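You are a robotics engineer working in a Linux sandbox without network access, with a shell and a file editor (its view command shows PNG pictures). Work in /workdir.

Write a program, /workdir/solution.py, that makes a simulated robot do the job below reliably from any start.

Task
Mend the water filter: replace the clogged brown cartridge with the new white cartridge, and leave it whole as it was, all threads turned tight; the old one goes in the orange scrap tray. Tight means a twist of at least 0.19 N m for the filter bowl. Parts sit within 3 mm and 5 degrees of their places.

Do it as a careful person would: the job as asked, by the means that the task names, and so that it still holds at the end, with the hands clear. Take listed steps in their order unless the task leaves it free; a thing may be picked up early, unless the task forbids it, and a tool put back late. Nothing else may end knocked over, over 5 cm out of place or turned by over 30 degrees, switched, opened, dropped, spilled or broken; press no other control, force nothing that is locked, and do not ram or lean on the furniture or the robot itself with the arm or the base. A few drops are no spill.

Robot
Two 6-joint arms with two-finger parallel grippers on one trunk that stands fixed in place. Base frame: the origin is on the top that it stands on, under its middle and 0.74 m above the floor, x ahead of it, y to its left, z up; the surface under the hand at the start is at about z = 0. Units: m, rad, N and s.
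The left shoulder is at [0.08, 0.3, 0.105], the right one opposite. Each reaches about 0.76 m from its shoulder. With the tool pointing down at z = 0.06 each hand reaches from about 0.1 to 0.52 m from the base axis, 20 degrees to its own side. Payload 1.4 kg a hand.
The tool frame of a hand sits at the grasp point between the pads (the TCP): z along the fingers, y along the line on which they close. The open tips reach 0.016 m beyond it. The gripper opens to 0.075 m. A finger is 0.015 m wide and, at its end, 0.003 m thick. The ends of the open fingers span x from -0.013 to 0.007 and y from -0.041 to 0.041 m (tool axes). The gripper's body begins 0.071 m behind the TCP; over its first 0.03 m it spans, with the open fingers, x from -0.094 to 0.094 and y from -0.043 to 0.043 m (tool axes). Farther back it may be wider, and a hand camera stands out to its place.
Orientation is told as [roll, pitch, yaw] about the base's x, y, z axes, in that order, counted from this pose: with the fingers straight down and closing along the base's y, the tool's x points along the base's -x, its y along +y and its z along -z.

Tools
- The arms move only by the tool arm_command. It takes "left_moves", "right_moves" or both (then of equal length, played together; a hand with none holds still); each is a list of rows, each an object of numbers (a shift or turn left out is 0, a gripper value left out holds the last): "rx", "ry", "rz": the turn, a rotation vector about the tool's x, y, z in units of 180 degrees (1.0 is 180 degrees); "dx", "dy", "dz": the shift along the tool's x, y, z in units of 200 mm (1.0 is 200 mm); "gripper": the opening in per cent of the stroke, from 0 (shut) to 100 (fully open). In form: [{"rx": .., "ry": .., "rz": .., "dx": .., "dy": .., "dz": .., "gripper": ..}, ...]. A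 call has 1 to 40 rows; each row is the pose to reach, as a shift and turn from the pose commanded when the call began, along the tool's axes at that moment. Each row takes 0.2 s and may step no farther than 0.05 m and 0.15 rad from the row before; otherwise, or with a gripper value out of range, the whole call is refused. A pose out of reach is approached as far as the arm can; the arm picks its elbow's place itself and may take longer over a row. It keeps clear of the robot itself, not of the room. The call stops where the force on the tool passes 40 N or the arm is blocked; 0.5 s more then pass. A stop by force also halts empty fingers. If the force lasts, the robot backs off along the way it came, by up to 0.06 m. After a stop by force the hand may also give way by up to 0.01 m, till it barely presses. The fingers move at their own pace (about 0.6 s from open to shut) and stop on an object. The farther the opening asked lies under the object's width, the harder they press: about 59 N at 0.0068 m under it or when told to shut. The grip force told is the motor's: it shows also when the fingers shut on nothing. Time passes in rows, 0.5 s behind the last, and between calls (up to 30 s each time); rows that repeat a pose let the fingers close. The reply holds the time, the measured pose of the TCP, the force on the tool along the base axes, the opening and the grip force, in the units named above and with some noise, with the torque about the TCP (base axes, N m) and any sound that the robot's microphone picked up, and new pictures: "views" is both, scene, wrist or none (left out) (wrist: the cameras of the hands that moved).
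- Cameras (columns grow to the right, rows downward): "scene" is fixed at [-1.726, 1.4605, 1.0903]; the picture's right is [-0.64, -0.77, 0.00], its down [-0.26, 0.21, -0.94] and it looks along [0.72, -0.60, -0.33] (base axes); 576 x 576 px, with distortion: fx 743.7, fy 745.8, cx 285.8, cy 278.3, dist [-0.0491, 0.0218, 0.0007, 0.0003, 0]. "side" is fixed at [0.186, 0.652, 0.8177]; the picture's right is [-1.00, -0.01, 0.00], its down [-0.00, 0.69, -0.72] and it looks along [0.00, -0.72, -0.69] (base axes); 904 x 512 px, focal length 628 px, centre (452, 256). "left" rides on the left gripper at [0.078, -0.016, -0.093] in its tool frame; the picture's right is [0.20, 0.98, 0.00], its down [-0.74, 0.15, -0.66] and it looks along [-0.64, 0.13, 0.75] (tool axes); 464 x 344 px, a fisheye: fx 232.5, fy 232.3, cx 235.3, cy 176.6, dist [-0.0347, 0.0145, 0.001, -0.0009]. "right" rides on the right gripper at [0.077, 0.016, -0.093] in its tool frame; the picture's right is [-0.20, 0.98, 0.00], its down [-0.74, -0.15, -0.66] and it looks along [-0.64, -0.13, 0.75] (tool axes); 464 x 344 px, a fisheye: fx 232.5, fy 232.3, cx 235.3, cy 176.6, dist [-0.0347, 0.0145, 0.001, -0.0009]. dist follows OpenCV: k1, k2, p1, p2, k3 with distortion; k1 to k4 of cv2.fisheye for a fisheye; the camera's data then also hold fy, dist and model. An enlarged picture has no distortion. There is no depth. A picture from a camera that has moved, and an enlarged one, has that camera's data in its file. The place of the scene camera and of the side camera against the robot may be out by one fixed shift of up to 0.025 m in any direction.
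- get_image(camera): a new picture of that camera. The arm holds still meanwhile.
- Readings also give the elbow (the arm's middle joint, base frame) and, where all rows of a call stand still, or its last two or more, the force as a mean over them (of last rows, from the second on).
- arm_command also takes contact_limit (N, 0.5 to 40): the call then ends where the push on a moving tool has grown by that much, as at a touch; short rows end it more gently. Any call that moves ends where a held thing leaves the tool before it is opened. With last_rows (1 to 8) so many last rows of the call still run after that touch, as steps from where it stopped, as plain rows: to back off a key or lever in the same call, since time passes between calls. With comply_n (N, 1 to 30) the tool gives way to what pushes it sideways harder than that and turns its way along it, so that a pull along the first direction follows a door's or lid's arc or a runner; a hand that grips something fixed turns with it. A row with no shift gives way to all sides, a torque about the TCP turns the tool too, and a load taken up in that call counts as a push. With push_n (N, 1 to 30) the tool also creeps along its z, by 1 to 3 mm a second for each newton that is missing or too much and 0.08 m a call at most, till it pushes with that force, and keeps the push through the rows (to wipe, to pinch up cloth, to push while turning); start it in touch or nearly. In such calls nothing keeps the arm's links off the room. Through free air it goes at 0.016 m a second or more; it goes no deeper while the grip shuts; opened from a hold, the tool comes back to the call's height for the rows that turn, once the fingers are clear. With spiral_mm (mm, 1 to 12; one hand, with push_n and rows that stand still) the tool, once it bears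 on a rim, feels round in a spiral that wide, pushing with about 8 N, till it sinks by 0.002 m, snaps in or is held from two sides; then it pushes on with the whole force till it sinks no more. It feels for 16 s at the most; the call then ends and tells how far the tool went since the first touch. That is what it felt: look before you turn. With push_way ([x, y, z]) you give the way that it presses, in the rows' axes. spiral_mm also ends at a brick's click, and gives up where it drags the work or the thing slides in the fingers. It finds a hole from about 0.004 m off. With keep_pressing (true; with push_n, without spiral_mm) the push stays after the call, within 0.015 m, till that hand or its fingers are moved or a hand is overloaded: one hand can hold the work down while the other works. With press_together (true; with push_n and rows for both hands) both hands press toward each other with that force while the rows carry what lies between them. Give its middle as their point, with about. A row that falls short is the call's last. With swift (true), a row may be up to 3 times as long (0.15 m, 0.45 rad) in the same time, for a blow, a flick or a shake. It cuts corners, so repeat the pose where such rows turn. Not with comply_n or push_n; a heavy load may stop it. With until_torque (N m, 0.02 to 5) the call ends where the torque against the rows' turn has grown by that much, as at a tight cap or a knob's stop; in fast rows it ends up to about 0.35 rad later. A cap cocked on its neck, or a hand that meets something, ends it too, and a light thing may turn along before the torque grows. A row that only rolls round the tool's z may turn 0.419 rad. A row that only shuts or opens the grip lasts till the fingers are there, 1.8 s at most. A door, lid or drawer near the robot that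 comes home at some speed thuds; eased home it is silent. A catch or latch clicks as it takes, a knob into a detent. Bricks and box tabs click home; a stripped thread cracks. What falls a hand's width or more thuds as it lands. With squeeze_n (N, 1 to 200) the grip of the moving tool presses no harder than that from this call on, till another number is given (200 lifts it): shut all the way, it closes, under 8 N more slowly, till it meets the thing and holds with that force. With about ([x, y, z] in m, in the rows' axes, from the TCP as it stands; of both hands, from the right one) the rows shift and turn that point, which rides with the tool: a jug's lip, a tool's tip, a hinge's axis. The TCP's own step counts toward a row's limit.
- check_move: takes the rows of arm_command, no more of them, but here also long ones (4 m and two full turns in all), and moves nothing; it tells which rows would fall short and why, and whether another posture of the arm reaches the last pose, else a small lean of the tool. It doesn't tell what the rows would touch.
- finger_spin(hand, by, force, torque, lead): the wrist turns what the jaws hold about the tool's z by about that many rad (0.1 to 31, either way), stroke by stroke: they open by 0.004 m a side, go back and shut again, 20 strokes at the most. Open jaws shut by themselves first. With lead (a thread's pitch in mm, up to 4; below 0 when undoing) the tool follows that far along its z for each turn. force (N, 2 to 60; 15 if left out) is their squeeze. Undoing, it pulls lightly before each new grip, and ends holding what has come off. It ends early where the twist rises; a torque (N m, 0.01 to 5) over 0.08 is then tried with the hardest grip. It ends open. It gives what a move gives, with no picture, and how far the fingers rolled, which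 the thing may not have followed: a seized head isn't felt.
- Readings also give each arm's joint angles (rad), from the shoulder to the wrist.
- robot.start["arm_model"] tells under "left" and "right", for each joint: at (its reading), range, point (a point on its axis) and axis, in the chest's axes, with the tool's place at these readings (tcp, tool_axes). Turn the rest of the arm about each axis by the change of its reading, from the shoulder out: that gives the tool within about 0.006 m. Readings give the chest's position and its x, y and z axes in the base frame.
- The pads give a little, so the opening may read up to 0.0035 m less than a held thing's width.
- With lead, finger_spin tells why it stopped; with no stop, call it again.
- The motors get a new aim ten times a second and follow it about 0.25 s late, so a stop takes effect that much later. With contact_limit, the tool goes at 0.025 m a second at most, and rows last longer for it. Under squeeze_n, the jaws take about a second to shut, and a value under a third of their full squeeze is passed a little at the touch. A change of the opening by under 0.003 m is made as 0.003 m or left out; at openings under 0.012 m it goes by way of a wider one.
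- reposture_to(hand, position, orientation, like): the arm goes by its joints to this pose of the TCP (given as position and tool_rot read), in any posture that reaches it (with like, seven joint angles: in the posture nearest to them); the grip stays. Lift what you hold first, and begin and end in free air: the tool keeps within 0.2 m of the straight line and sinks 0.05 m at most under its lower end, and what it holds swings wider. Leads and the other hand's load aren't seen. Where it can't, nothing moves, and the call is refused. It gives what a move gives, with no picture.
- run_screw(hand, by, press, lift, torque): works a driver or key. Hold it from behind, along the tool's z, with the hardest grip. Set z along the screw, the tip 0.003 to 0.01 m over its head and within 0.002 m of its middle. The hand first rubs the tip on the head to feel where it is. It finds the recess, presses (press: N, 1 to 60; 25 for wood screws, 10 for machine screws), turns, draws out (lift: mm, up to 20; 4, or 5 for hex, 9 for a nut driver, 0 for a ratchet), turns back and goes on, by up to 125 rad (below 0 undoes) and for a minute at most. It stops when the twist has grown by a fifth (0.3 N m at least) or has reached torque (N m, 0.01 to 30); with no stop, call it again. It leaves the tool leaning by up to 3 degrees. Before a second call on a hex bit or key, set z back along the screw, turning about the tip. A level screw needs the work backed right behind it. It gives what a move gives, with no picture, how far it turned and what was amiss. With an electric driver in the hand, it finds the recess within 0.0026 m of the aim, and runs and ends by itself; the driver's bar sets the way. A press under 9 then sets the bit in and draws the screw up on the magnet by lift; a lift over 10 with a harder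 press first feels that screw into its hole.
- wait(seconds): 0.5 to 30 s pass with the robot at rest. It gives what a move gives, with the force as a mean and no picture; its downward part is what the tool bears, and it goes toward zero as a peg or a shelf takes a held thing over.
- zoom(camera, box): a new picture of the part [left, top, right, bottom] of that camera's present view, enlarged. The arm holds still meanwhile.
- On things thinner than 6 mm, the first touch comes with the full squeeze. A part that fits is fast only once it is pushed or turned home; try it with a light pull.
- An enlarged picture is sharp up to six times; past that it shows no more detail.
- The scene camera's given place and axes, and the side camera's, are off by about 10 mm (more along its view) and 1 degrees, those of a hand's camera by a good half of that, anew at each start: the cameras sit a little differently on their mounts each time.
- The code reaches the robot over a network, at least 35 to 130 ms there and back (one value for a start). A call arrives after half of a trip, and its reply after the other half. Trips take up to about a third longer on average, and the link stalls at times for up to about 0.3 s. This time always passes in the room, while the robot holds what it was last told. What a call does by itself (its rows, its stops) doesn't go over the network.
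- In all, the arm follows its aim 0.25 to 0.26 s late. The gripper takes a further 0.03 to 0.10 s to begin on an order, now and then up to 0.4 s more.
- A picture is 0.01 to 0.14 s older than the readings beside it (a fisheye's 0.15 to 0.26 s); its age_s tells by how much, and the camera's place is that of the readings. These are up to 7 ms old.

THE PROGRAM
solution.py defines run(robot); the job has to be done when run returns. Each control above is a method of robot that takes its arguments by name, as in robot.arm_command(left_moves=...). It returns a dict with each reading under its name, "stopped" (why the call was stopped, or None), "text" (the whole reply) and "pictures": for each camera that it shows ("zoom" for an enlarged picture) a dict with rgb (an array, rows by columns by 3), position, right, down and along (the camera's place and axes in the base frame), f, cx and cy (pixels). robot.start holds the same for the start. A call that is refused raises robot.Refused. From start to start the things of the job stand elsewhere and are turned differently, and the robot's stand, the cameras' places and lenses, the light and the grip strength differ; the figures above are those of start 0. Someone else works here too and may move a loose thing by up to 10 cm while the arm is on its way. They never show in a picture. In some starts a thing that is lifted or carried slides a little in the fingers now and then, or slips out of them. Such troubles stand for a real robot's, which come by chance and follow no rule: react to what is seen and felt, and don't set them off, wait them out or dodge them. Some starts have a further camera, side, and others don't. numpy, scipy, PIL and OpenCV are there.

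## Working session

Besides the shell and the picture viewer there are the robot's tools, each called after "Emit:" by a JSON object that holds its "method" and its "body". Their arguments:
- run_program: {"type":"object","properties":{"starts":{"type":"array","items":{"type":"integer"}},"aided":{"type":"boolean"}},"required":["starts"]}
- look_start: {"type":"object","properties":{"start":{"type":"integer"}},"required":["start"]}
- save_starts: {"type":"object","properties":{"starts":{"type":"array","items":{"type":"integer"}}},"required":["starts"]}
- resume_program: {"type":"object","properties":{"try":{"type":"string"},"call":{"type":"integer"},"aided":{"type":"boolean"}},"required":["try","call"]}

Start 0 reads:
t: 0.0
left_position: [0.3999, 0.2962, 0.1295]
left_tool_rot: [-0.009, -0.009, 0.007]
left_ft_force: [-0.5, -0.5, -0.6]
left_torque: [0.0, -0.01, 0.0]
left_finger_gap: 0.0749
left_gripper_force: 0.0
left_joint angles: [0.005, 0.435, 0.0, 1.276, 1.424, 1.562, 0.012]
left_elbow: [0.191, 0.299, 0.3452]
right_position: [0.3084, -0.2978, 0.1302]
right_tool_rot: [0.007, -0.006, 0.009]
right_ft_force: [0.2, 0.0, 0.1]
right_torque: [0.0, 0.05, 0.0]
right_finger_gap: 0.0749
right_gripper_force: 0.1
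right_joint angles: [0.005, 0.072, 0.0, 1.73, 1.333, 1.564, -0.003]
right_elbow: [0.099, -0.3001, 0.3678]
chest position: [-0.0001, 0.0, 0.1051]
chest axes: [[1.0, 0.0, 0.0], [0.0, 1.0, 0.0], [0.0, 0.0, 1.0]]
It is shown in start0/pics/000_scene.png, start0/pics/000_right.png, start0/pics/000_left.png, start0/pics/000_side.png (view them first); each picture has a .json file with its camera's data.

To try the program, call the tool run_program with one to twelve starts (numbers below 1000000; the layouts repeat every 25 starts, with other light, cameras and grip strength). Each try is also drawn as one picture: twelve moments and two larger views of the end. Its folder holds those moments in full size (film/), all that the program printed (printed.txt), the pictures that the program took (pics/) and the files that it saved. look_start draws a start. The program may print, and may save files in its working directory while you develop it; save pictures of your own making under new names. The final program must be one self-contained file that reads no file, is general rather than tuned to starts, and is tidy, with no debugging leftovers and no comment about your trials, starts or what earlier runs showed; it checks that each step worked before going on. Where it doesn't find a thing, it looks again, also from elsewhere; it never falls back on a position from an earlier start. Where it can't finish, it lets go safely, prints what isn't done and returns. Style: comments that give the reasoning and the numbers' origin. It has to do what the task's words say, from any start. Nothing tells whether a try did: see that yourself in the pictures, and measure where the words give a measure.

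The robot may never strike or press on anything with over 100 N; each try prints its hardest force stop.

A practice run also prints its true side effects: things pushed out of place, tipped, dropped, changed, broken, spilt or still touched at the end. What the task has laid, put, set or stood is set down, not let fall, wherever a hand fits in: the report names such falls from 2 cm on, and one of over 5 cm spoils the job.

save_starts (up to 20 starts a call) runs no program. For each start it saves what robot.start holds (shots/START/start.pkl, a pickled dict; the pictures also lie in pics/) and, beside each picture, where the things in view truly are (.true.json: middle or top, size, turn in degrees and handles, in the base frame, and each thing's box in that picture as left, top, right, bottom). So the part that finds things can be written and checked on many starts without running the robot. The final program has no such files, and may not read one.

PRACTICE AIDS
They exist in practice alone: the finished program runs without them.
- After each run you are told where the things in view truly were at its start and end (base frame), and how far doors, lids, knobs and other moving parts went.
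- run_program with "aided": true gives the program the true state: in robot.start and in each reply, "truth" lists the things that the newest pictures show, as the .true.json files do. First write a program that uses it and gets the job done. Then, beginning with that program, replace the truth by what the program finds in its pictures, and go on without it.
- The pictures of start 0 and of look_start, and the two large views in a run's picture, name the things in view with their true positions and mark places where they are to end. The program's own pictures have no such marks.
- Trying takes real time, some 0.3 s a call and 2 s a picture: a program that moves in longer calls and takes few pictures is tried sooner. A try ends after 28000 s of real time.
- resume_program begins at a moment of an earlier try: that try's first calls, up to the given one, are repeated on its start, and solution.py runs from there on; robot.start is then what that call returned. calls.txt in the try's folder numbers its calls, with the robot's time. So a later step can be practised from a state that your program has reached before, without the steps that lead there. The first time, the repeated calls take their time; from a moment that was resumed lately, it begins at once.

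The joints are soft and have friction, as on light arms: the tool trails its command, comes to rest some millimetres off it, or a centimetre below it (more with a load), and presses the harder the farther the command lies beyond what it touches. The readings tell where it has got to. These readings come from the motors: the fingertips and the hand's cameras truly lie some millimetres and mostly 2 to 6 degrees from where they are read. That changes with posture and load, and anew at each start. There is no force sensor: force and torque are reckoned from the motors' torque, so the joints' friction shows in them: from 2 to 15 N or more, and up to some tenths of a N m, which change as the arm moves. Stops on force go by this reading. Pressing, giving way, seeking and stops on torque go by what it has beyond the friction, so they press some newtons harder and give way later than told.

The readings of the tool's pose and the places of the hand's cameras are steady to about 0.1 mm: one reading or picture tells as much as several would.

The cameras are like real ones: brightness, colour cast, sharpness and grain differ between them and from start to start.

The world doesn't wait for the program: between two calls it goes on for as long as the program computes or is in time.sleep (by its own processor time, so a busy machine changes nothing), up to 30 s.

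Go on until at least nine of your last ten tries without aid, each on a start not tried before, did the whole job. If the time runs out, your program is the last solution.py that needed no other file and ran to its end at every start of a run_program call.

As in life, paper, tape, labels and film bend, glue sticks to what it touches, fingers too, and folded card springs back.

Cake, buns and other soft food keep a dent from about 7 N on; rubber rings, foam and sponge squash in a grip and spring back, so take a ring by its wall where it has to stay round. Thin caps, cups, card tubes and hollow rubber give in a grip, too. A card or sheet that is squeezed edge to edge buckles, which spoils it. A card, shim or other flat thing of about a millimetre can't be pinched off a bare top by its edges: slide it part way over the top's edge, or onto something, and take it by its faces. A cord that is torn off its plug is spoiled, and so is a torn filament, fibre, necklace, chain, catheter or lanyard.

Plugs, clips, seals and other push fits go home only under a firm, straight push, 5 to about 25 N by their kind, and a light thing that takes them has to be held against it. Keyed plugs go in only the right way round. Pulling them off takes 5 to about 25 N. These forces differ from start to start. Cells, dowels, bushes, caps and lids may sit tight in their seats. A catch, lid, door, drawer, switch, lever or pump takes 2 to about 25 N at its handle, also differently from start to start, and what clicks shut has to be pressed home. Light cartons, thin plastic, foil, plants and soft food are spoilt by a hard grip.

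```bash
cd /workdir; ls -laR . | head -50; cat start0/pics/*.json; nproc; python3 -V; pip list 2>/dev/null
```

```text
.:
total 16
drwxr-xr-x  4 agent agent 4096 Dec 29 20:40 .
drwxr-xr-x 22 root  root  4096 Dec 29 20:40 ..
drwxr-xr-x  2 agent agent 4096 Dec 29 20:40 pics
drwxr-xr-x  3 agent agent 4096 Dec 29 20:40 start0

./pics:
total 8
drwxr-xr-x 2 agent agent 4096 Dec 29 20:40 .
drwxr-xr-x 4 agent agent 4096 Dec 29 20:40 ..

./start0:
total 12
drwxr-xr-x 3 agent agent 4096 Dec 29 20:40 .
drwxr-xr-x 4 agent agent 4096 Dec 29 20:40 ..
drwxr-xr-x 2 agent agent 4096 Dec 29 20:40 pics

./start0/pics:
total 1576
drwxr-xr-x 2 agent agent   4096 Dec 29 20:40 .
drwxr-xr-x 3 agent agent   4096 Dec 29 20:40 ..
-rw-r--r-- 1 agent agent    275 Jan  1  1970 000_left.json
-rw-r--r-- 1 agent agent 203570 Jan  1  1970 000_left.png
-rw-r--r-- 1 agent agent    276 Jan  1  1970 000_right.json
-rw-r--r-- 1 agent agent 217059 Jan  1  1970 000_right.png
-rw-r--r-- 1 agent agent    277 Jan  1  1970 000_scene.json
-rw-r--r-- 1 agent agent 427192 Jan  1  1970 000_scene.png
-rw-r--r-- 1 agent agent    193 Jan  1  1970 000_side.json
-rw-r--r-- 1 agent agent 733814 Jan  1  1970 000_side.png
{"position": [0.3217, 0.2805, 0.2226], "right": [-0.2106, 0.9775, -0.0097], "down": [0.7317, 0.1642, 0.6615], "along": [0.6482, 0.1322, -0.7499], "f": 232.5, "cx": 235.3, "cy": 176.6, "fy": 232.3, "dist": [-0.0347, 0.0145, 0.001, -0.0009], "model": "fisheye", "age_s": 0.233}{"position": [0.2295, -0.2835, 0.2226], "right": [0.1942, 0.9809, 0.0081], "down": [0.7361, -0.1511, 0.6598], "along": [0.6484, -0.1221, -0.7514], "f": 232.5, "cx": 235.3, "cy": 176.6, "fy": 232.3, "dist": [-0.0347, 0.0145, 0.001, -0.0009], "model": "fisheye", "age_s": 0.212}{"position": [-1.726, 1.4605, 1.0903], "right": [-0.6397, -0.7687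, 0.0], "down": [-0.2568, 0.2137, -0.9425], "along": [0.7245, -0.6029, -0.3341], "f": 743.7, "cx": 285.8, "cy": 278.3, "fy": 745.8, "dist": [-0.0491, 0.0218, 0.0007, 0.0003, 0], "model": "radial", "age_s": 0.103}{"position": [0.186, 0.652, 0.8177], "right": [-1.0, -0.0055, 0.0], "down": [-0.0038, 0.6921, -0.7218], "along": [0.004, -0.7218, -0.6921], "f": 627.5, "cx": 452.0, "cy": 256.0, "age_s": 0.083}2
Python 3.13.15
```

View /workdir/start0/pics/000_scene.png

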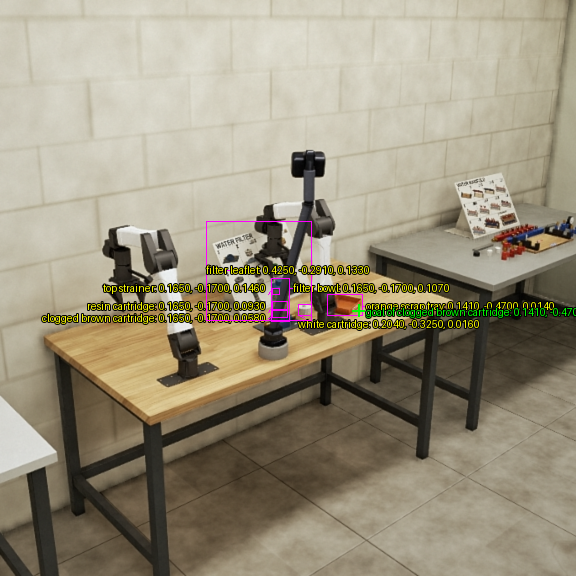

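View /workdir/start0/pics/000_side.png

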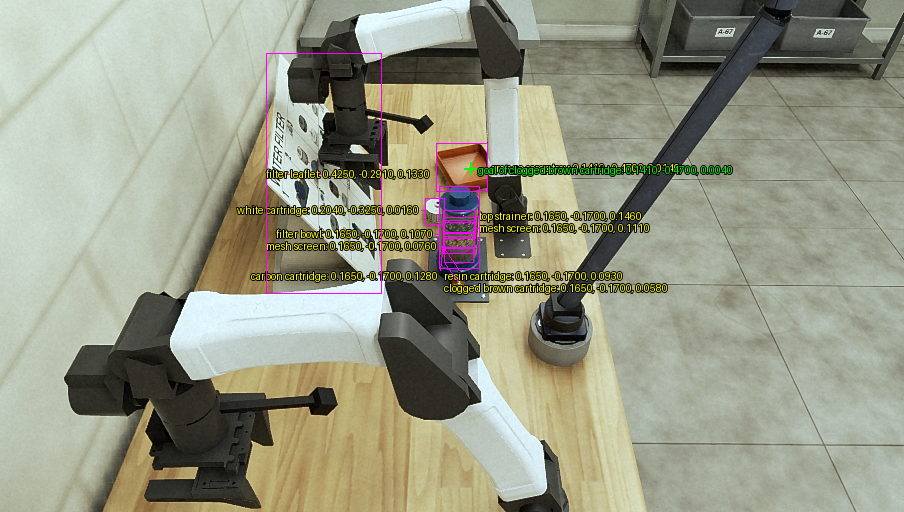

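View /workdir/start0/pics/000_left.png

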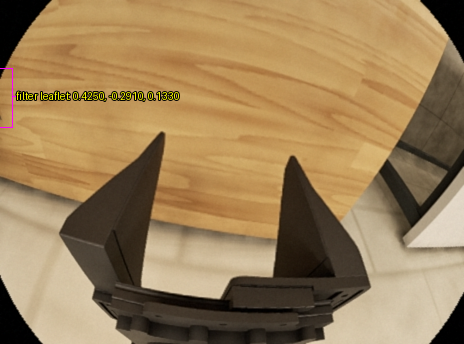

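View /workdir/start0/pics/000_right.png

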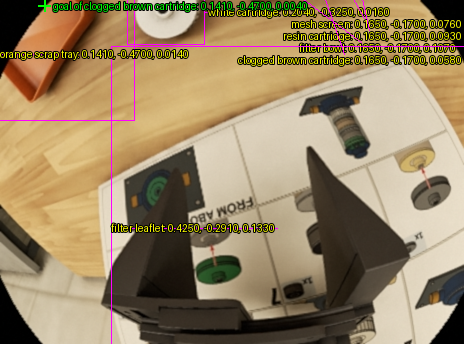

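Emit:
{"method": "save_starts", "body": {"starts": [0,1,2,3,4,5,6,7,8,9,10,11,12]}}

```text
shots/0: start.pkl, pics/000_scene.true.json, pics/000_right.true.json, pics/000_left.true.json, pics/000_side.true.json
shots/1: start.pkl, pics/000_scene.true.json, pics/000_right.true.json, pics/000_left.true.json, pics/000_side.true.json
shots/2: start.pkl, pics/000_scene.true.json, pics/000_right.true.json, pics/000_left.true.json, pics/000_side.true.json
shots/3: start.pkl, pics/000_scene.true.json, pics/000_right.true.json, pics/000_left.true.json, pics/000_side.true.json
shots/4: start.pkl, pics/000_scene.true.json, pics/000_right.true.json, pics/000_left.true.json, pics/000_side.true.json
shots/5: start.pkl, pics/000_scene.true.json, pics/000_right.true.json, pics/000_left.true.json, pics/000_side.true.json
shots/6: start.pkl, pics/000_scene.true.json, pics/000_right.true.json, pics/000_left.true.json, pics/000_side.true.json
shots/7: start.pkl, pics/000_scene.true.json, pics/000_right.true.json, pics/000_left.true.json, pics/000_side.true.json
shots/8: start.pkl, pics/000_scene.true.json, pics/000_right.true.json, pics/000_left.true.json, pics/000_side.true.json
shots/9: start.pkl, pics/000_scene.true.json, pics/000_right.true.json, pics/000_left.true.json
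shots/10: start.pkl, pics/000_scene.true.json, pics/000_right.true.json, pics/000_left.true.json, pics/000_side.true.json
shots/11: start.pkl, pics/000_scene.true.json, pics/000_right.true.json, pics/000_left.true.json, pics/000_side.true.json
shots/12: start.pkl, pics/000_scene.true.json, pics/000_right.true.json, pics/000_left.true.json, pics/000_side.true.json
```

Emit:
{"method": "save_starts", "body": {"starts": [13,14,15,16,17,18,19,20,21,22,23,24]}}

```text
shots/13: start.pkl, pics/000_scene.true.json, pics/000_right.true.json, pics/000_left.true.json, pics/000_side.true.json
shots/14: start.pkl, pics/000_scene.true.json, pics/000_right.true.json, pics/000_left.true.json, pics/000_side.true.json
shots/15: start.pkl, pics/000_scene.true.json, pics/000_right.true.json, pics/000_left.true.json, pics/000_side.true.json
shots/16: start.pkl, pics/000_scene.true.json, pics/000_right.true.json, pics/000_left.true.json, pics/000_side.true.json
shots/17: start.pkl, pics/000_scene.true.json, pics/000_right.true.json, pics/000_left.true.json, pics/000_side.true.json
shots/18: start.pkl, pics/000_scene.true.json, pics/000_right.true.json, pics/000_left.true.json, pics/000_side.true.json
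shots/19: start.pkl, pics/000_scene.true.json, pics/000_right.true.json, pics/000_left.true.json, pics/000_side.true.json
shots/20: start.pkl, pics/000_scene.true.json, pics/000_right.true.json, pics/000_left.true.json, pics/000_side.true.json
shots/21: start.pkl, pics/000_scene.true.json, pics/000_right.true.json, pics/000_left.true.json, pics/000_side.true.json
shots/22: start.pkl, pics/000_scene.true.json, pics/000_right.true.json, pics/000_left.true.json, pics/000_side.true.json
shots/23: start.pkl, pics/000_scene.true.json, pics/000_right.true.json, pics/000_left.true.json, pics/000_side.true.json
shots/24: start.pkl, pics/000_scene.true.json, pics/000_right.true.json, pics/000_left.true.json, pics/000_side.true.json
```

```bash
cd /workdir; ls -R shots/0; for c in scene side right left; do cat shots/0/pics/000_$c.true.json; echo; done; python3 -c "
import pickle
d=pickle.load(open('shots/0/start.pkl','rb'))
for k,v in d.items():
    if k=='pictures':
        for c,p in v.items(): print(c,{a:(b if a!='rgb' else b.shape) for a,b in p.items()})
    else: print(k,repr(v))
"; python3 -c "
import numpy,scipy,cv2,PIL;print(numpy.__version__,scipy.__version__,cv2.__version__,PIL.__version__)
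import matplotlib"
```

```text
shots/0:
pics
start.pkl

shots/0/pics:
000_left.json
000_left.png
000_left.true.json
000_right.json
000_right.png
000_right.true.json
000_scene.json
000_scene.png
000_scene.true.json
000_side.json
000_side.png
000_side.true.json
{"time_s": 0.0, "things": [{"name": "white cartridge", "centre": [0.204, -0.325, 0.016], "size": [0.052, 0.052, 0.032], "yaw": 175.0, "tilt": 0, "foot_top_z": [0.0, 0.032], "box": [298, 304, 311, 315]}, {"name": "mesh screen", "centre": [0.165, -0.17, 0.076], "size": [0.055, 0.055, 0.017], "yaw": -90.0, "tilt": 0, "foot_top_z": [0.067, 0.084]}, {"name": "resin cartridge", "centre": [0.165, -0.17, 0.093], "size": [0.052, 0.052, 0.032], "yaw": -90.0, "tilt": 0, "foot_top_z": [0.077, 0.109], "box": [272, 301, 287, 309]}, {"name": "mesh screen", "centre": [0.165, -0.17, 0.111], "size": [0.055, 0.055, 0.017], "yaw": -90.0, "tilt": 0, "foot_top_z": [0.102, 0.119]}, {"name": "carbon cartridge", "centre": [0.165, -0.17, 0.128], "size": [0.052, 0.052, 0.032], "yaw": -90.0, "tilt": 0, "foot_top_z": [0.112, 0.144]}, {"name": "top strainer", "centre": [0.165, -0.17, 0.146], "size": [0.055, 0.055, 0.018], "yaw": -90.0, "tilt": 0, "foot_top_z": [0.137, 0.155], "box": [272, 288, 279, 294]}, {"name": "filter bowl", "centre": [0.165, -0.17, 0.107], "size": [0.068, 0.068, 0.145], "yaw": -90.0, "tilt": 0, "foot_top_z": [0.034, 0.18], "box": [271, 278, 289, 321]}, {"name": "clogged brown cartridge", "centre": [0.165, -0.17, 0.058], "size": [0.052, 0.052, 0.032], "yaw": -90.0, "tilt": 0, "foot_top_z": [0.042, 0.074], "box": [272, 310, 287, 317]}, {"name": "orange scrap tray", "top": [0.141, -0.47, 0.004], "size": [0.116, 0.096], "yaw": -70.0}, {"name": "filter leaflet", "centre": [0.425, -0.291, 0.133], "size": [0.42, 0.193, 0.265], "yaw":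 -81.0, "tilt": 0, "foot_top_z": [0.0, 0.265], "box": [206, 221, 311, 320]}, {"name": "orange scrap tray", "centre": [0.141, -0.47, 0.014], "size": [0.13, 0.11, 0.028], "yaw": -70.0, "tilt": 0, "foot_top_z": [0.0, 0.028], "box": [327, 294, 362, 315]}]}
{"time_s": 0.0, "things": [{"name": "white cartridge", "centre": [0.204, -0.325, 0.016], "size": [0.052, 0.052, 0.032], "yaw": 175.0, "tilt": 0, "foot_top_z": [0.0, 0.032], "box": [425, 198, 444, 224]}, {"name": "mesh screen", "centre": [0.165, -0.17, 0.076], "size": [0.055, 0.055, 0.017], "yaw": -90.0, "tilt": 0, "foot_top_z": [0.067, 0.084], "box": [443, 236, 474, 253]}, {"name": "resin cartridge", "centre": [0.165, -0.17, 0.093], "size": [0.052, 0.052, 0.032], "yaw": -90.0, "tilt": 0, "foot_top_z": [0.077, 0.109], "box": [444, 232, 474, 248]}, {"name": "mesh screen", "centre": [0.165, -0.17, 0.111], "size": [0.055, 0.055, 0.017], "yaw": -90.0, "tilt": 0, "foot_top_z": [0.102, 0.119], "box": [443, 220, 475, 238]}, {"name": "carbon cartridge", "centre": [0.165, -0.17, 0.128], "size": [0.052, 0.052, 0.032], "yaw": -90.0, "tilt": 0, "foot_top_z": [0.112, 0.144], "box": [444, 217, 474, 233]}, {"name": "top strainer", "centre": [0.165, -0.17, 0.146], "size": [0.055, 0.055, 0.018], "yaw": -90.0, "tilt": 0, "foot_top_z": [0.137, 0.155], "box": [443, 210, 475, 222]}, {"name": "filter bowl", "centre": [0.165, -0.17, 0.107], "size": [0.068, 0.068, 0.145], "yaw": -90.0, "tilt": 0, "foot_top_z": [0.034, 0.18], "box": [439, 186, 479, 268]}, {"name": "clogged brown cartridge", "centre": [0.165, -0.17, 0.058], "size": [0.052, 0.052, 0.032], "yaw": -90.0, "tilt": 0, "foot_top_z": [0.042, 0.074], "box": [444, 247, 473, 262]}, {"name": "orange scrap tray", "top": [0.141, -0.47, 0.004], "size": [0.116, 0.096], "yaw": -70.0}, {"name": "filter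 leaflet", "centre": [0.425, -0.291, 0.133], "size": [0.42, 0.193, 0.265], "yaw": -81.0, "tilt": 0, "foot_top_z": [0.0, 0.265], "box": [266, 53, 381, 293]}, {"name": "orange scrap tray", "centre": [0.141, -0.47, 0.014], "size": [0.13, 0.11, 0.028], "yaw": -70.0, "tilt": 0, "foot_top_z": [0.0, 0.028], "box": [436, 143, 487, 191]}]}
{"time_s": 0.0, "things": [{"name": "white cartridge", "centre": [0.204, -0.325, 0.016], "size": [0.052, 0.052, 0.032], "yaw": 175.0, "tilt": 0, "foot_top_z": [0.0, 0.032], "box": [127, -24, 204, 44]}, {"name": "mesh screen", "centre": [0.165, -0.17, 0.076], "size": [0.055, 0.055, 0.017], "yaw": -90.0, "tilt": 0, "foot_top_z": [0.067, 0.084], "box": [333, -69, 395, -37]}, {"name": "resin cartridge", "centre": [0.165, -0.17, 0.093], "size": [0.052, 0.052, 0.032], "yaw": -90.0, "tilt": 0, "foot_top_z": [0.077, 0.109], "box": [352, -64, 386, -47]}, {"name": "mesh screen", "centre": [0.165, -0.17, 0.111], "size": [0.055, 0.055, 0.017], "yaw": -90.0, "tilt": 0, "foot_top_z": [0.102, 0.119]}, {"name": "carbon cartridge", "centre": [0.165, -0.17, 0.128], "size": [0.052, 0.052, 0.032], "yaw": -90.0, "tilt": 0, "foot_top_z": [0.112, 0.144]}, {"name": "top strainer", "centre": [0.165, -0.17, 0.146], "size": [0.055, 0.055, 0.018], "yaw": -90.0, "tilt": 0, "foot_top_z": [0.137, 0.155]}, {"name": "filter bowl", "centre": [0.165, -0.17, 0.107], "size": [0.068, 0.068, 0.145], "yaw": -90.0, "tilt": 0, "foot_top_z": [0.034, 0.18], "box": [299, -76, 423, -4]}, {"name": "clogged brown cartridge", "centre": [0.165, -0.17, 0.058], "size": [0.052, 0.052, 0.032], "yaw": -90.0, "tilt": 0, "foot_top_z": [0.042, 0.074], "box": [313, -74, 375, -36]}, {"name": "orange scrap tray", "top": [0.141, -0.47, 0.004], "size": [0.116, 0.096], "yaw": -70.0}, {"name": "filter leaflet",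 "centre": [0.425, -0.291, 0.133], "size": [0.42, 0.193, 0.265], "yaw": -81.0, "tilt": 0, "foot_top_z": [0.0, 0.265], "box": [111, 46, 484, 413]}, {"name": "orange scrap tray", "centre": [0.141, -0.47, 0.014], "size": [0.13, 0.11, 0.028], "yaw": -70.0, "tilt": 0, "foot_top_z": [0.0, 0.028], "box": [-19, -68, 134, 120]}]}
{"time_s": 0.0, "things": [{"name": "white cartridge", "centre": [0.204, -0.325, 0.016], "size": [0.052, 0.052, 0.032], "yaw": 175.0, "tilt": 0, "foot_top_z": [0.0, 0.032]}, {"name": "mesh screen", "centre": [0.165, -0.17, 0.076], "size": [0.055, 0.055, 0.017], "yaw": -90.0, "tilt": 0, "foot_top_z": [0.067, 0.084]}, {"name": "resin cartridge", "centre": [0.165, -0.17, 0.093], "size": [0.052, 0.052, 0.032], "yaw": -90.0, "tilt": 0, "foot_top_z": [0.077, 0.109]}, {"name": "mesh screen", "centre": [0.165, -0.17, 0.111], "size": [0.055, 0.055, 0.017], "yaw": -90.0, "tilt": 0, "foot_top_z": [0.102, 0.119]}, {"name": "carbon cartridge", "centre": [0.165, -0.17, 0.128], "size": [0.052, 0.052, 0.032], "yaw": -90.0, "tilt": 0, "foot_top_z": [0.112, 0.144]}, {"name": "top strainer", "centre": [0.165, -0.17, 0.146], "size": [0.055, 0.055, 0.018], "yaw": -90.0, "tilt": 0, "foot_top_z": [0.137, 0.155]}, {"name": "filter bowl", "centre": [0.165, -0.17, 0.107], "size": [0.068, 0.068, 0.145], "yaw": -90.0, "tilt": 0, "foot_top_z": [0.034, 0.18]}, {"name": "clogged brown cartridge", "centre": [0.165, -0.17, 0.058], "size": [0.052, 0.052, 0.032], "yaw": -90.0, "tilt": 0, "foot_top_z": [0.042, 0.074]}, {"name": "orange scrap tray", "top": [0.141, -0.47, 0.004], "size": [0.116, 0.096], "yaw": -70.0}, {"name": "filter leaflet", "centre": [0.425, -0.291, 0.133], "size": [0.42, 0.193, 0.265], "yaw": -81.0, "tilt": 0, "foot_top_z": [0.0, 0.265], "box": [-20, 68, 12, 127]}, {"name":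 "orange scrap tray", "centre": [0.141, -0.47, 0.014], "size": [0.13, 0.11, 0.028], "yaw": -70.0, "tilt": 0, "foot_top_z": [0.0, 0.028]}]}
stopped None
text 't: 0.0\nleft_position: [0.3999, 0.2962, 0.1295]\nleft_tool_rot: [-0.009, -0.009, 0.007]\nleft_ft_force: [-0.5, -0.5, -0.6]\nleft_torque: [0.0, -0.01, 0.0]\nleft_finger_gap: 0.0749\nleft_gripper_force: 0.0\nleft_joint angles: [0.005, 0.435, 0.0, 1.276, 1.424, 1.562, 0.012]\nleft_elbow: [0.191, 0.299, 0.3452]\nright_position: [0.3084, -0.2978, 0.1302]\nright_tool_rot: [0.007, -0.006, 0.009]\nright_ft_force: [0.2, 0.0, 0.1]\nright_torque: [0.0, 0.05, 0.0]\nright_finger_gap: 0.0749\nright_gripper_force: 0.1\nright_joint angles: [0.005, 0.072, 0.0, 1.73, 1.333, 1.564, -0.003]\nright_elbow: [0.099, -0.3001, 0.3678]\nchest position: [-0.0001, 0.0, 0.1051]\nchest axes: [[1.0, 0.0, 0.0], [0.0, 1.0, 0.0], [0.0, 0.0, 1.0]]'
t 0.0
left_position [0.3999, 0.2962, 0.1295]
left_tool_rot [-0.009, -0.009, 0.007]
left_ft_force [-0.5, -0.5, -0.6]
left_torque [0.0, -0.01, 0.0]
left_finger_gap 0.0749
left_gripper_force 0.0
left_joint angles [0.005, 0.435, 0.0, 1.276, 1.424, 1.562, 0.012]
left_elbow [0.191, 0.299, 0.3452]
right_position [0.3084, -0.2978, 0.1302]
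right_tool_rot [0.007, -0.006, 0.009]
right_ft_force [0.2, 0.0, 0.1]
right_torque [0.0, 0.05, 0.0]
right_finger_gap 0.0749
right_gripper_force 0.1
right_joint angles [0.005, 0.072, 0.0, 1.73, 1.333, 1.564, -0.003]
right_elbow [0.099, -0.3001, 0.3678]
chest position [-0.0001, 0.0, 0.1051]
chest axes [[1.0, 0.0, 0.0], [0.0, 1.0, 0.0], [0.0, 0.0, 1.0]]
scene {'position': array([-1.726 ,  1.4605,  1.0903]), 'right': array([-0.6397, -0.7687,  0.    ]), 'down': array([-0.2568,  0.2137, -0.9425]), 'along': array([ 0.7245, -0.6029, -0.3341]), 'f': 743.7, 'cx': 285.8, 'cy': 278.3, 'fy': 745.8, 'dist': array([-0.0491,  0.0218,  0.0007,  0.0003,  0.    ]), 'model': 'radial', 'age_s': 0.103, 'rgb': (576, 576, 3)}
right {'position': array([ 0.2295, -0.2835,  0.2226]), 'right': array([0.1942, 0.9809, 0.0081]), 'down': array([ 0.7361, -0.1511,  0.6598]), 'along': array([ 0.6484, -0.1221, -0.7514]), 'f': 232.5, 'cx': 235.3, 'cy': 176.6, 'fy': 232.3, 'dist': array([-0.0347,  0.0145,  0.001 , -0.0009]), 'model': 'fisheye', 'age_s': 0.212, 'rgb': (344, 464, 3)}
left {'position': array([0.3217, 0.2805, 0.2226]), 'right': array([-0.2106,  0.9775, -0.0097]), 'down': array([0.7317, 0.1642, 0.6615]), 'along': array([ 0.6482,  0.1322, -0.7499]), 'f': 232.5, 'cx': 235.3, 'cy': 176.6, 'fy': 232.3, 'dist': array([-0.0347,  0.0145,  0.001 , -0.0009]), 'model': 'fisheye', 'age_s': 0.233, 'rgb': (344, 464, 3)}
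side {'position': array([0.186 , 0.652 , 0.8177]), 'right': array([-1.    , -0.0055,  0.    ]), 'down': array([-0.0038,  0.6921, -0.7218]), 'along': array([ 0.004 , -0.7218, -0.6921]), 'f': 627.5, 'cx': 452.0, 'cy': 256.0, 'age_s': 0.083, 'rgb': (512, 904, 3)}
arm_model {'left': {'at': [0.00541, 0.43389, 0.00017, 1.27531, 1.42384, 1.56277, 0.01274], 'range': [[-2.58309, 3.01942], [-1.53589, 2.05949], [0.0, 0.0], [0.03491, 3.05433], [-1.53589, 1.53589], [0.03491, 3.10669], [-2.05949, 2.05949]], 'point': [[0.06, 0.3, -0.0409], [0.08, 0.2999, 0.0], [0.08, 0.2999, 0.0], [0.191, 0.2993, 0.2396], [0.4419, 0.2979, 0.2652], [0.482, 0.2977, 0.1916], [0.4428, 0.2976, 0.1559]], 'axis': [[0.0, 0.0, -1.0], [0.0055, 1.0, 0.0], [0.0, 0.0, 0.0], [0.0055, 1.0, 0.0], [0.0055, 1.0, 0.0], [1.0, -0.0055, 0.0085], [-0.0085, 0.0082, 0.9999]], 'slides': [False, False, False, False, False, False, False], 'tcp': [0.4, 0.2962, 0.0246], 'tool_axes': [[-0.9999, -0.0072, -0.0084], [-0.0071, 0.9999, -0.0082], [0.0085, -0.0082, -0.9999]]}, 'right': {'at': [0.00471, 0.07121, 0.0, 1.73032, 1.33413, 1.56399, -0.00332], 'range': [[-2.58309, 3.01942], [-1.53589, 2.05949], [0.0, 0.0], [0.03491, 3.05433], [-1.53589, 1.53589], [0.03491, 3.10669], [-2.05949, 2.05949]], 'point': [[0.06, -0.3, -0.0409], [0.08, -0.2999, 0.0], [0.08, -0.2999, 0.0], [0.0988, -0.2998, 0.2634], [0.351, -0.2986, 0.2658], [0.3909, -0.2984, 0.192], [0.3517, -0.2984, 0.1565]], 'axis': [[0.0, 0.0, 1.0], [-0.0048, 1.0, 0.0], [0.0, 0.0, 0.0], [-0.0048, 1.0, 0.0], [-0.0048, 1.0, 0.0], [-1.0, -0.0048, -0.006], [0.006, 0.0069, -1.0]], 'slides': [False, False, False, False, False, False, False], 'tcp': [0.3084, -0.2978, 0.0252], 'tool_axes': [[-1.0, -0.0081, -0.006], [-0.0081, 0.9999, 0.0068], [0.006, 0.0069, -1.0]]}}
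2.3.5 1.16.1 4.12.0 12.3.0Traceback (most recent call last):
  File "<string>", line 3, in <module>
    import matplotlib
ModuleNotFoundError: No module named 'matplotlib'
```

```bash
cd /workdir; cat > summ.py <<'E'
import json,pickle,glob,numpy as np
for s in range(25):
    d=pickle.load(open(f'shots/{s}/start.pkl','rb'))
    T={}
    for f in glob.glob(f'shots/{s}/pics/*.true.json'):
        for t in json.load(open(f))['things']:
            if 'centre' in t: T[(t['name'],t['centre'][2])]=t
    print('==',s,list(d['pictures']),d['left_position'],d['right_position'],'scene',d['pictures']['scene']['position'],'side',d['pictures'].get('side',{}).get('position'))
    st=sorted([t for t in T.values() if t['name'] in('mesh screen','resin cartridge','carbon cartridge','top strainer','clogged brown cartridge')],key=lambda t:t['centre'][2])
    print('   ',[(t['name'][:6],t['foot_top_z'],t['size'][0]) for t in st])
    for t in T.values():
        if t not in st: print('   ',t['name'],t['centre'],t['size'],t['yaw'])
E
python3 summ.py
```

```text
== 0 ['scene', 'right', 'left', 'side'] [0.3999, 0.2962, 0.1295] [0.3084, -0.2978, 0.1302] scene [-1.726   1.4605  1.0903] side [0.186  0.652  0.8177]
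    [('clogge', [0.042, 0.074], 0.052), ('mesh s', [0.067, 0.084], 0.055), ('resin ', [0.077, 0.109], 0.052), ('mesh s', [0.102, 0.119], 0.055), ('carbon', [0.112, 0.144], 0.052), ('top st', [0.137, 0.155], 0.055)]
    white cartridge [0.204, -0.325, 0.016] [0.052, 0.052, 0.032] 175.0
    filter bowl [0.165, -0.17, 0.107] [0.068, 0.068, 0.145] -90.0
    filter leaflet [0.425, -0.291, 0.133] [0.42, 0.193, 0.265] -81.0
    orange scrap tray [0.141, -0.47, 0.014] [0.13, 0.11, 0.028] -70.0
== 1 ['scene', 'right', 'left', 'side'] [0.4, 0.2966, 0.1308] [0.3086, -0.2965, 0.1303] scene [1.9233 0.5218 1.2498] side [2.0541 0.4731 0.6185]
    [('clogge', [0.042, 0.074], 0.052), ('mesh s', [0.067, 0.084], 0.055), ('resin ', [0.077, 0.109], 0.052), ('mesh s', [0.102, 0.119], 0.055), ('carbon', [0.112, 0.144], 0.052), ('top st', [0.137, 0.155], 0.055)]
    white cartridge [0.218, -0.14, 0.016] [0.052, 0.052, 0.032] -98.0
    filter bowl [0.4, -0.279, 0.107] [0.068, 0.068, 0.145] 135.0
    filter leaflet [0.243, -0.589, 0.133] [0.42, 0.193, 0.265] 131.0
    orange scrap tray [0.38, -0.028, 0.014] [0.13, 0.11, 0.028] -41.0
== 2 ['scene', 'right', 'left', 'side'] [0.3994, 0.2969, 0.1171] [0.187, -0.6247, 0.1309] scene [ 1.3459 -0.0227  0.7463] side [1.7771 2.7517 0.7589]
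    [('clogge', [0.042, 0.074], 0.052), ('mesh s', [0.067, 0.084], 0.055), ('resin ', [0.077, 0.109], 0.052), ('mesh s', [0.102, 0.119], 0.055), ('carbon', [0.112, 0.144], 0.052), ('top st', [0.137, 0.155], 0.055)]
    white cartridge [0.351, -0.107, 0.016] [0.052, 0.052, 0.032] -36.0
    filter bowl [0.4, -0.279, 0.107] [0.068, 0.068, 0.145] 135.0
    filter leaflet [0.307, -0.521, 0.133] [0.42, 0.193, 0.265] 154.0
    orange scrap tray [0.161, -0.018, 0.014] [0.13, 0.11, 0.028] 130.0
== 3 ['scene', 'right', 'left', 'side'] [0.308, 0.2967, 0.133] [0.3992, -0.2966, 0.133] scene [-2.2895 -0.1373  0.7398] side [-2.8062  0.4082  0.7647]
    [('clogge', [0.042, 0.074], 0.052), ('mesh s', [0.067, 0.084], 0.055), ('resin ', [0.077, 0.109], 0.052), ('mesh s', [0.102, 0.119], 0.055), ('carbon', [0.112, 0.144], 0.052), ('top st', [0.137, 0.155], 0.055)]
    white cartridge [0.021, 0.09, 0.016] [0.052, 0.052, 0.032] 175.0
    filter bowl [0.165, 0.23, 0.107] [0.068, 0.068, 0.145] -87.0
    filter leaflet [0.417, 0.342, 0.133] [0.42, 0.193, 0.265] -70.0
    orange scrap tray [0.219, -0.097, 0.014] [0.13, 0.11, 0.028] -112.0
== 4 ['scene', 'right', 'left', 'side'] [0.3888, 0.2183, 0.1304] [0.3996, -0.297, 0.1307] scene [-0.7585  0.4611  1.2585] side [-1.9759 -0.1824  1.2694]
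    [('clogge', [0.042, 0.074], 0.052), ('mesh s', [0.067, 0.084], 0.055), ('resin ', [0.077, 0.109], 0.052), ('mesh s', [0.102, 0.119], 0.055), ('carbon', [0.112, 0.144], 0.052), ('top st', [0.137, 0.155], 0.055)]
    white cartridge [0.139, -0.047, 0.016] [0.052, 0.052, 0.032] 175.0
    filter bowl [0.165, 0.13, 0.107] [0.068, 0.068, 0.145] -90.0
    filter leaflet [0.489, 0.22, 0.133] [0.42, 0.193, 0.265] -89.0
    orange scrap tray [0.274, -0.156, 0.014] [0.13, 0.11, 0.028] -119.0
== 5 ['scene', 'right', 'left', 'side'] [0.3083, 0.2961, 0.1306] [0.3993, -0.297, 0.1307] scene [-1.0952  0.2486  1.3869] side [-1.6034  1.4777  1.2978]
    [('clogge', [0.042, 0.074], 0.052), ('mesh s', [0.067, 0.084], 0.055), ('resin ', [0.077, 0.109], 0.052), ('mesh s', [0.102, 0.119], 0.055), ('carbon', [0.112, 0.144], 0.052), ('top st', [0.137, 0.155], 0.055)]
    white cartridge [0.018, 0.125, 0.016] [0.052, 0.052, 0.032] -115.0
    filter bowl [0.165, 0.13, 0.107] [0.068, 0.068, 0.145] -90.0
    filter leaflet [0.409, 0.033, 0.133] [0.42, 0.193, 0.265] -101.0
    orange scrap tray [0.17, -0.08, 0.014] [0.13, 0.11, 0.028] -75.0
== 6 ['scene', 'right', 'left', 'side'] [0.3997, 0.2962, 0.1302] [0.3995, -0.2971, 0.1306] scene [-0.9678  0.2387  1.5074] side [-1.0444  0.4618  0.7037]
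    [('clogge', [0.042, 0.074], 0.052), ('mesh s', [0.067, 0.084], 0.055), ('resin ', [0.077, 0.109], 0.052), ('mesh s', [0.102, 0.119], 0.055), ('carbon', [0.112, 0.144], 0.052), ('top st', [0.137, 0.155], 0.055)]
    white cartridge [0.07, -0.084, 0.016] [0.052, 0.052, 0.032] 20.0
    filter bowl [0.165, 0.03, 0.107] [0.068, 0.068, 0.145] -90.0
    orange scrap tray [0.249, -0.182, 0.014] [0.13, 0.11, 0.028] 90.0
    filter leaflet [0.503, -0.001, 0.133] [0.42, 0.193, 0.265] -94.0
== 7 ['scene', 'right', 'left', 'side'] [0.3993, 0.296, 0.1185] [0.3086, -0.2968, 0.1306] scene [-0.9946  0.774   1.0972] side [-1.2608  1.5959  1.3313]
    [('clogge', [0.042, 0.074], 0.052), ('mesh s', [0.067, 0.084], 0.055), ('resin ', [0.077, 0.109], 0.052), ('mesh s', [0.102, 0.119], 0.055), ('carbon', [0.112, 0.144], 0.052), ('top st', [0.137, 0.155], 0.055)]
    white cartridge [0.03, -0.14, 0.016] [0.052, 0.052, 0.032] -74.0
    filter bowl [0.165, -0.07, 0.107] [0.068, 0.068, 0.145] -90.0
    orange scrap tray [0.222, -0.35, 0.014] [0.13, 0.11, 0.028] -62.0
    filter leaflet [0.432, -0.135, 0.133] [0.42, 0.193, 0.265] -89.0
== 8 ['scene', 'right', 'left', 'side'] [0.3083, 0.2966, 0.1362] [0.3989, -0.2966, 0.1306] scene [-1.0198  0.6948  1.4396] side [-2.4341  0.0736  0.733 ]
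    [('clogge', [0.042, 0.074], 0.052), ('mesh s', [0.067, 0.084], 0.055), ('resin ', [0.077, 0.109], 0.052), ('mesh s', [0.102, 0.119], 0.055), ('carbon', [0.112, 0.144], 0.052), ('top st', [0.137, 0.155], 0.055)]
    white cartridge [0.151, -0.113, 0.016] [0.052, 0.052, 0.032] -131.0
    filter bowl [0.165, 0.13, 0.107] [0.068, 0.068, 0.145] -90.0
    filter leaflet [0.463, 0.232, 0.133] [0.42, 0.193, 0.265] -85.0
    orange scrap tray [0.282, -0.196, 0.014] [0.13, 0.11, 0.028] -75.0
== 9 ['scene', 'right', 'left'] [0.3088, 0.2974, 0.1304] [0.3993, -0.2963, 0.1176] scene [-1.5102  0.2866  1.3086] side None
    [('clogge', [0.042, 0.074], 0.052), ('mesh s', [0.067, 0.084], 0.055), ('resin ', [0.077, 0.109], 0.052), ('mesh s', [0.102, 0.119], 0.055), ('carbon', [0.112, 0.144], 0.052), ('top st', [0.137, 0.155], 0.055)]
    white cartridge [0.044, 0.143, 0.016] [0.052, 0.052, 0.032] 126.0
    filter bowl [0.165, 0.23, 0.107] [0.068, 0.068, 0.145] -87.0
    filter leaflet [0.415, 0.351, 0.133] [0.42, 0.193, 0.265] -89.0
    orange scrap tray [0.174, -0.022, 0.014] [0.13, 0.11, 0.028] 20.0
== 10 ['scene', 'right', 'left', 'side'] [0.3085, 0.2964, 0.1302] [0.3994, -0.2963, 0.1306] scene [-2.2257 -0.2855  0.7168] side [-2.7193  0.2328  0.9322]
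    [('clogge', [0.042, 0.074], 0.052), ('mesh s', [0.067, 0.084], 0.055), ('resin ', [0.077, 0.109], 0.052), ('mesh s', [0.102, 0.119], 0.055), ('carbon', [0.112, 0.144], 0.052), ('top st', [0.137, 0.155], 0.055)]
    white cartridge [0.133, -0.06, 0.016] [0.052, 0.052, 0.032] 57.0
    filter bowl [0.165, 0.13, 0.107] [0.068, 0.068, 0.145] -90.0
    orange scrap tray [0.203, -0.193, 0.014] [0.13, 0.11, 0.028] -99.0
    filter leaflet [0.419, 0.067, 0.133] [0.42, 0.193, 0.265] -85.0
== 11 ['scene', 'right', 'left', 'side'] [0.3089, 0.2965, 0.1413] [0.3996, -0.2967, 0.1306] scene [-2.4405 -0.4493  0.7938] side [-1.2665  0.3441  0.8928]
    [('clogge', [0.042, 0.074], 0.052), ('mesh s', [0.067, 0.084], 0.055), ('resin ', [0.077, 0.109], 0.052), ('mesh s', [0.102, 0.119], 0.055), ('carbon', [0.112, 0.144], 0.052), ('top st', [0.137, 0.155], 0.055)]
    white cartridge [0.014, 0.116, 0.016] [0.052, 0.052, 0.032] -162.0
    filter bowl [0.165, 0.13, 0.107] [0.068, 0.068, 0.145] -90.0
    filter leaflet [0.469, 0.071, 0.133] [0.42, 0.193, 0.265] -79.0
    orange scrap tray [0.191, -0.094, 0.014] [0.13, 0.11, 0.028] -58.0
== 12 ['scene', 'right', 'left', 'side'] [0.3995, 0.2962, 0.1306] [0.3995, -0.2964, 0.1309] scene [-1.3428  1.0282  1.2236] side [-2.248  -0.3857  1.0302]
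    [('clogge', [0.042, 0.074], 0.052), ('mesh s', [0.067, 0.084], 0.055), ('resin ', [0.077, 0.109], 0.052), ('mesh s', [0.102, 0.119], 0.055), ('carbon', [0.112, 0.144], 0.052), ('top st', [0.137, 0.155], 0.055)]
    white cartridge [0.097, -0.019, 0.016] [0.052, 0.052, 0.032] 41.0
    filter bowl [0.165, 0.13, 0.107] [0.068, 0.068, 0.145] -90.0
    filter leaflet [0.511, 0.112, 0.133] [0.42, 0.193, 0.265] -90.0
    orange scrap tray [0.289, -0.13, 0.014] [0.13, 0.11, 0.028] -75.0
== 13 ['scene', 'right', 'left', 'side'] [0.3995, 0.2969, 0.1308] [0.3998, -0.2971, 0.1307] scene [-0.1037  0.5656  1.1469] side [-1.3938  0.1008  1.44  ]
    [('clogge', [0.042, 0.074], 0.052), ('mesh s', [0.067, 0.084], 0.055), ('resin ', [0.077, 0.109], 0.052), ('mesh s', [0.102, 0.119], 0.055), ('carbon', [0.112, 0.144], 0.052), ('top st', [0.137, 0.155], 0.055)]
    white cartridge [0.016, -0.158, 0.016] [0.052, 0.052, 0.032] 136.0
    filter bowl [0.165, 0.03, 0.107] [0.068, 0.068, 0.145] -90.0
    orange scrap tray [0.197, -0.236, 0.014] [0.13, 0.11, 0.028] -114.0
    filter leaflet [0.449, -0.014, 0.133] [0.42, 0.193, 0.265] -96.0
== 14 ['scene', 'right', 'left', 'side'] [0.3993, 0.2965, 0.1339] [0.3085, -0.2963, 0.1302] scene [-2.4358 -0.4161  0.7641] side [-1.6737  1.5179  0.9956]
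    [('clogge', [0.042, 0.074], 0.052), ('mesh s', [0.067, 0.084], 0.055), ('resin ', [0.077, 0.109], 0.052), ('mesh s', [0.102, 0.119], 0.055), ('carbon', [0.112, 0.144], 0.052), ('top st', [0.137, 0.155], 0.055)]
    white cartridge [0.233, -0.359, 0.016] [0.052, 0.052, 0.032] 84.0
    filter bowl [0.165, -0.17, 0.107] [0.068, 0.068, 0.145] -90.0
    filter leaflet [0.42, -0.194, 0.133] [0.42, 0.193, 0.265] -78.0
    orange scrap tray [0.083, -0.521, 0.014] [0.13, 0.11, 0.028] -91.0
== 15 ['scene', 'right', 'left', 'side'] [0.3091, 0.296, 0.1298] [0.3992, -0.2964, 0.1305] scene [-0.7466  0.4607  1.4472] side [-1.9583 -0.1546  1.4589]
    [('clogge', [0.042, 0.074], 0.052), ('mesh s', [0.067, 0.084], 0.055), ('resin ', [0.077, 0.109], 0.052), ('mesh s', [0.102, 0.119], 0.055), ('carbon', [0.112, 0.144], 0.052), ('top st', [0.137, 0.155], 0.055)]
    white cartridge [0.022, 0.156, 0.016] [0.052, 0.052, 0.032] 152.0
    filter bowl [0.165, 0.13, 0.107] [0.068, 0.068, 0.145] -90.0
    filter leaflet [0.417, 0.25, 0.133] [0.42, 0.193, 0.265] -97.0
    orange scrap tray [0.173, -0.121, 0.014] [0.13, 0.11, 0.028] 160.0
== 16 ['scene', 'right', 'left', 'side'] [0.3992, 0.2959, 0.1282] [0.3062, -0.297, 0.1306] scene [-0.0724 -0.038   0.6022] side [0.5131 0.4405 1.501 ]
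    [('clogge', [0.042, 0.074], 0.052), ('mesh s', [0.067, 0.084], 0.055), ('resin ', [0.077, 0.109], 0.052), ('mesh s', [0.102, 0.119], 0.055), ('carbon', [0.112, 0.144], 0.052)]
    white cartridge [0.06, -0.147, 0.016] [0.052, 0.052, 0.032] -34.0
    filter bowl [0.165, -0.07, 0.107] [0.068, 0.068, 0.145] -90.0
    orange scrap tray [0.204, -0.241, 0.014] [0.13, 0.11, 0.028] -71.0
    filter leaflet [0.452, -0.164, 0.133] [0.42, 0.193, 0.265] -102.0
== 17 ['scene', 'right', 'left', 'side'] [0.3996, 0.2963, 0.1297] [0.3086, -0.2968, 0.1305] scene [-1.7797  0.8371  1.3281] side [-3.1099 -0.2264  1.3992]
    [('clogge', [0.042, 0.074], 0.052), ('mesh s', [0.067, 0.084], 0.055), ('resin ', [0.077, 0.109], 0.052), ('mesh s', [0.102, 0.119], 0.055), ('carbon', [0.112, 0.144], 0.052), ('top st', [0.137, 0.155], 0.055)]
    white cartridge [0.018, -0.152, 0.016] [0.052, 0.052, 0.032] 46.0
    filter bowl [0.165, -0.07, 0.107] [0.068, 0.068, 0.145] -90.0
    orange scrap tray [0.287, -0.374, 0.014] [0.13, 0.11, 0.028] -82.0
    filter leaflet [0.4, -0.07, 0.133] [0.42, 0.193, 0.265] -86.0
== 18 ['scene', 'right', 'left', 'side'] [0.3794, 0.4096, 0.1309] [0.3999, -0.2966, 0.1305] scene [-1.6383  0.2931  0.8785] side [-2.6306 -0.7464  1.376 ]
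    [('clogge', [0.042, 0.074], 0.052), ('mesh s', [0.067, 0.084], 0.055), ('resin ', [0.077, 0.109], 0.052), ('mesh s', [0.102, 0.119], 0.055), ('carbon', [0.112, 0.144], 0.052), ('top st', [0.137, 0.155], 0.055)]
    white cartridge [0.0, -0.151, 0.016] [0.052, 0.052, 0.032] 143.0
    filter bowl [0.165, 0.03, 0.107] [0.068, 0.068, 0.145] -90.0
    orange scrap tray [0.259, -0.26, 0.014] [0.13, 0.11, 0.028] -57.0
    filter leaflet [0.424, 0.112, 0.133] [0.42, 0.193, 0.265] -74.0
== 19 ['scene', 'right', 'left', 'side'] [0.3084, 0.2977, 0.1346] [0.3993, -0.2962, 0.1343] scene [-0.0851  0.018   0.5863] side [-0.7788  0.341   1.4575]
    [('clogge', [0.042, 0.074], 0.052), ('mesh s', [0.067, 0.084], 0.055), ('resin ', [0.077, 0.109], 0.052), ('mesh s', [0.102, 0.119], 0.055), ('carbon', [0.112, 0.144], 0.052), ('top st', [0.137, 0.155], 0.055)]
    white cartridge [0.024, 0.098, 0.016] [0.052, 0.052, 0.032] 114.0
    filter bowl [0.165, 0.23, 0.107] [0.068, 0.068, 0.145] -87.0
    filter leaflet [0.393, 0.096, 0.133] [0.42, 0.193, 0.265] -103.0
    orange scrap tray [0.159, -0.108, 0.014] [0.13, 0.11, 0.028] -93.0
== 20 ['scene', 'right', 'left', 'side'] [0.3082, 0.2976, 0.1317] [0.3992, -0.2964, 0.1258] scene [-1.5461  0.3997  0.7745] side [-0.402   2.5937  1.2355]
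    [('clogge', [0.042, 0.074], 0.052), ('mesh s', [0.067, 0.084], 0.055), ('resin ', [0.077, 0.109], 0.052), ('mesh s', [0.102, 0.119], 0.055), ('carbon', [0.112, 0.144], 0.052), ('top st', [0.137, 0.155], 0.055)]
    white cartridge [0.07, 0.098, 0.016] [0.052, 0.052, 0.032] -46.0
    filter bowl [0.165, 0.23, 0.107] [0.068, 0.068, 0.145] -87.0
    filter leaflet [0.409, 0.329, 0.133] [0.42, 0.193, 0.265] -88.0
    orange scrap tray [0.224, -0.088, 0.014] [0.13, 0.11, 0.028] -78.0
== 21 ['scene', 'right', 'left', 'side'] [0.3084, 0.2959, 0.1272] [0.4001, -0.297, 0.1306] scene [-1.5551  0.2906  0.9419] side [-2.1389  1.3304  1.2879]
    [('clogge', [0.042, 0.074], 0.052), ('mesh s', [0.067, 0.084], 0.055), ('resin ', [0.077, 0.109], 0.052), ('mesh s', [0.102, 0.119], 0.055), ('carbon', [0.112, 0.144], 0.052), ('top st', [0.137, 0.155], 0.055)]
    white cartridge [0.003, 0.109, 0.016] [0.052, 0.052, 0.032] 177.0
    filter bowl [0.165, 0.13, 0.107] [0.068, 0.068, 0.145] -90.0
    filter leaflet [0.44, 0.24, 0.133] [0.42, 0.193, 0.265] -90.0
    orange scrap tray [0.17, -0.137, 0.014] [0.13, 0.11, 0.028] -108.0
== 22 ['scene', 'right', 'left', 'side'] [0.3083, 0.297, 0.1323] [0.3996, -0.2972, 0.1324] scene [-0.6243  0.5428  1.0857] side [-2.1452  0.3162  0.6042]
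    [('clogge', [0.042, 0.074], 0.052), ('mesh s', [0.067, 0.084], 0.055), ('resin ', [0.077, 0.109], 0.052), ('mesh s', [0.102, 0.119], 0.055), ('carbon', [0.112, 0.144], 0.052), ('top st', [0.137, 0.155], 0.055)]
    white cartridge [0.135, 0.022, 0.016] [0.052, 0.052, 0.032] -40.0
    filter bowl [0.165, 0.23, 0.107] [0.068, 0.068, 0.145] -87.0
    filter leaflet [0.429, 0.198, 0.133] [0.42, 0.193, 0.265] -99.0
    orange scrap tray [0.177, -0.11, 0.014] [0.13, 0.11, 0.028] -101.0
== 23 ['scene', 'right', 'left', 'side'] [0.3083, 0.2964, 0.1332] [0.3993, -0.2965, 0.1306] scene [-1.2246  0.4248  0.8499] side [-1.1448  0.2323  1.5046]
    [('clogge', [0.042, 0.074], 0.052), ('mesh s', [0.067, 0.084], 0.055), ('resin ', [0.077, 0.109], 0.052), ('mesh s', [0.102, 0.119], 0.055), ('carbon', [0.112, 0.144], 0.052), ('top st', [0.137, 0.155], 0.055)]
    white cartridge [0.093, -0.054, 0.016] [0.052, 0.052, 0.032] -71.0
    filter bowl [0.165, 0.13, 0.107] [0.068, 0.068, 0.145] -90.0
    filter leaflet [0.454, 0.199, 0.133] [0.42, 0.193, 0.265] -107.0
    orange scrap tray [0.278, -0.145, 0.014] [0.13, 0.11, 0.028] -125.0
== 24 ['scene', 'right', 'left', 'side'] [0.3898, 0.2189, 0.1349] [0.3996, -0.2967, 0.1305] scene [-0.5209  0.4621  1.482 ] side [-0.7397  1.3727  0.9387]
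    [('clogge', [0.042, 0.074], 0.052), ('mesh s', [0.067, 0.084], 0.055), ('resin ', [0.077, 0.109], 0.052), ('mesh s', [0.102, 0.119], 0.055), ('carbon', [0.112, 0.144], 0.052), ('top st', [0.137, 0.155], 0.055)]
    white cartridge [0.188, -0.045, 0.016] [0.052, 0.052, 0.032] 95.0
    filter bowl [0.165, 0.13, 0.107] [0.068, 0.068, 0.145] -90.0
    filter leaflet [0.482, 0.26, 0.133] [0.42, 0.193, 0.265] -85.0
    orange scrap tray [0.208, -0.185, 0.014] [0.13, 0.11, 0.028] -93.0
```

```bash
cd /workdir; python3 -c "
from PIL import Image,ImageDraw
import os
for name,rg in (('a',range(0,9)),('b',range(9,18)),('c',range(18,25))):
    W=Image.new('RGB',(576*3,576*3))
    for i,s in enumerate(rg):
        im=Image.open(f'shots/{s}/pics/000_scene.png').convert('RGB'); ImageDraw.Draw(im).text((5,5),str(s)+' '+str(im.size),fill='red'); W.paste(im.resize((576,576*im.size[1]//im.size[0])),((i%3)*576,(i//3)*576))
    W.save(f'pics/scenes_{name}.png')
W=Image.new('RGB',(452*4,256*7))
for s in range(25):
    if os.path.exists(f'shots/{s}/pics/000_side.png'):
        im=Image.open(f'shots/{s}/pics/000_side.png').convert('RGB');sz=im.size; im=im.resize((452,256)); ImageDraw.Draw(im).text((5,5),str(s)+str(sz),fill='red'); W.paste(im,((s%4)*452,(s//4)*256))
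W.save('pics/sides.png')
"
```

```text
(no output)
```

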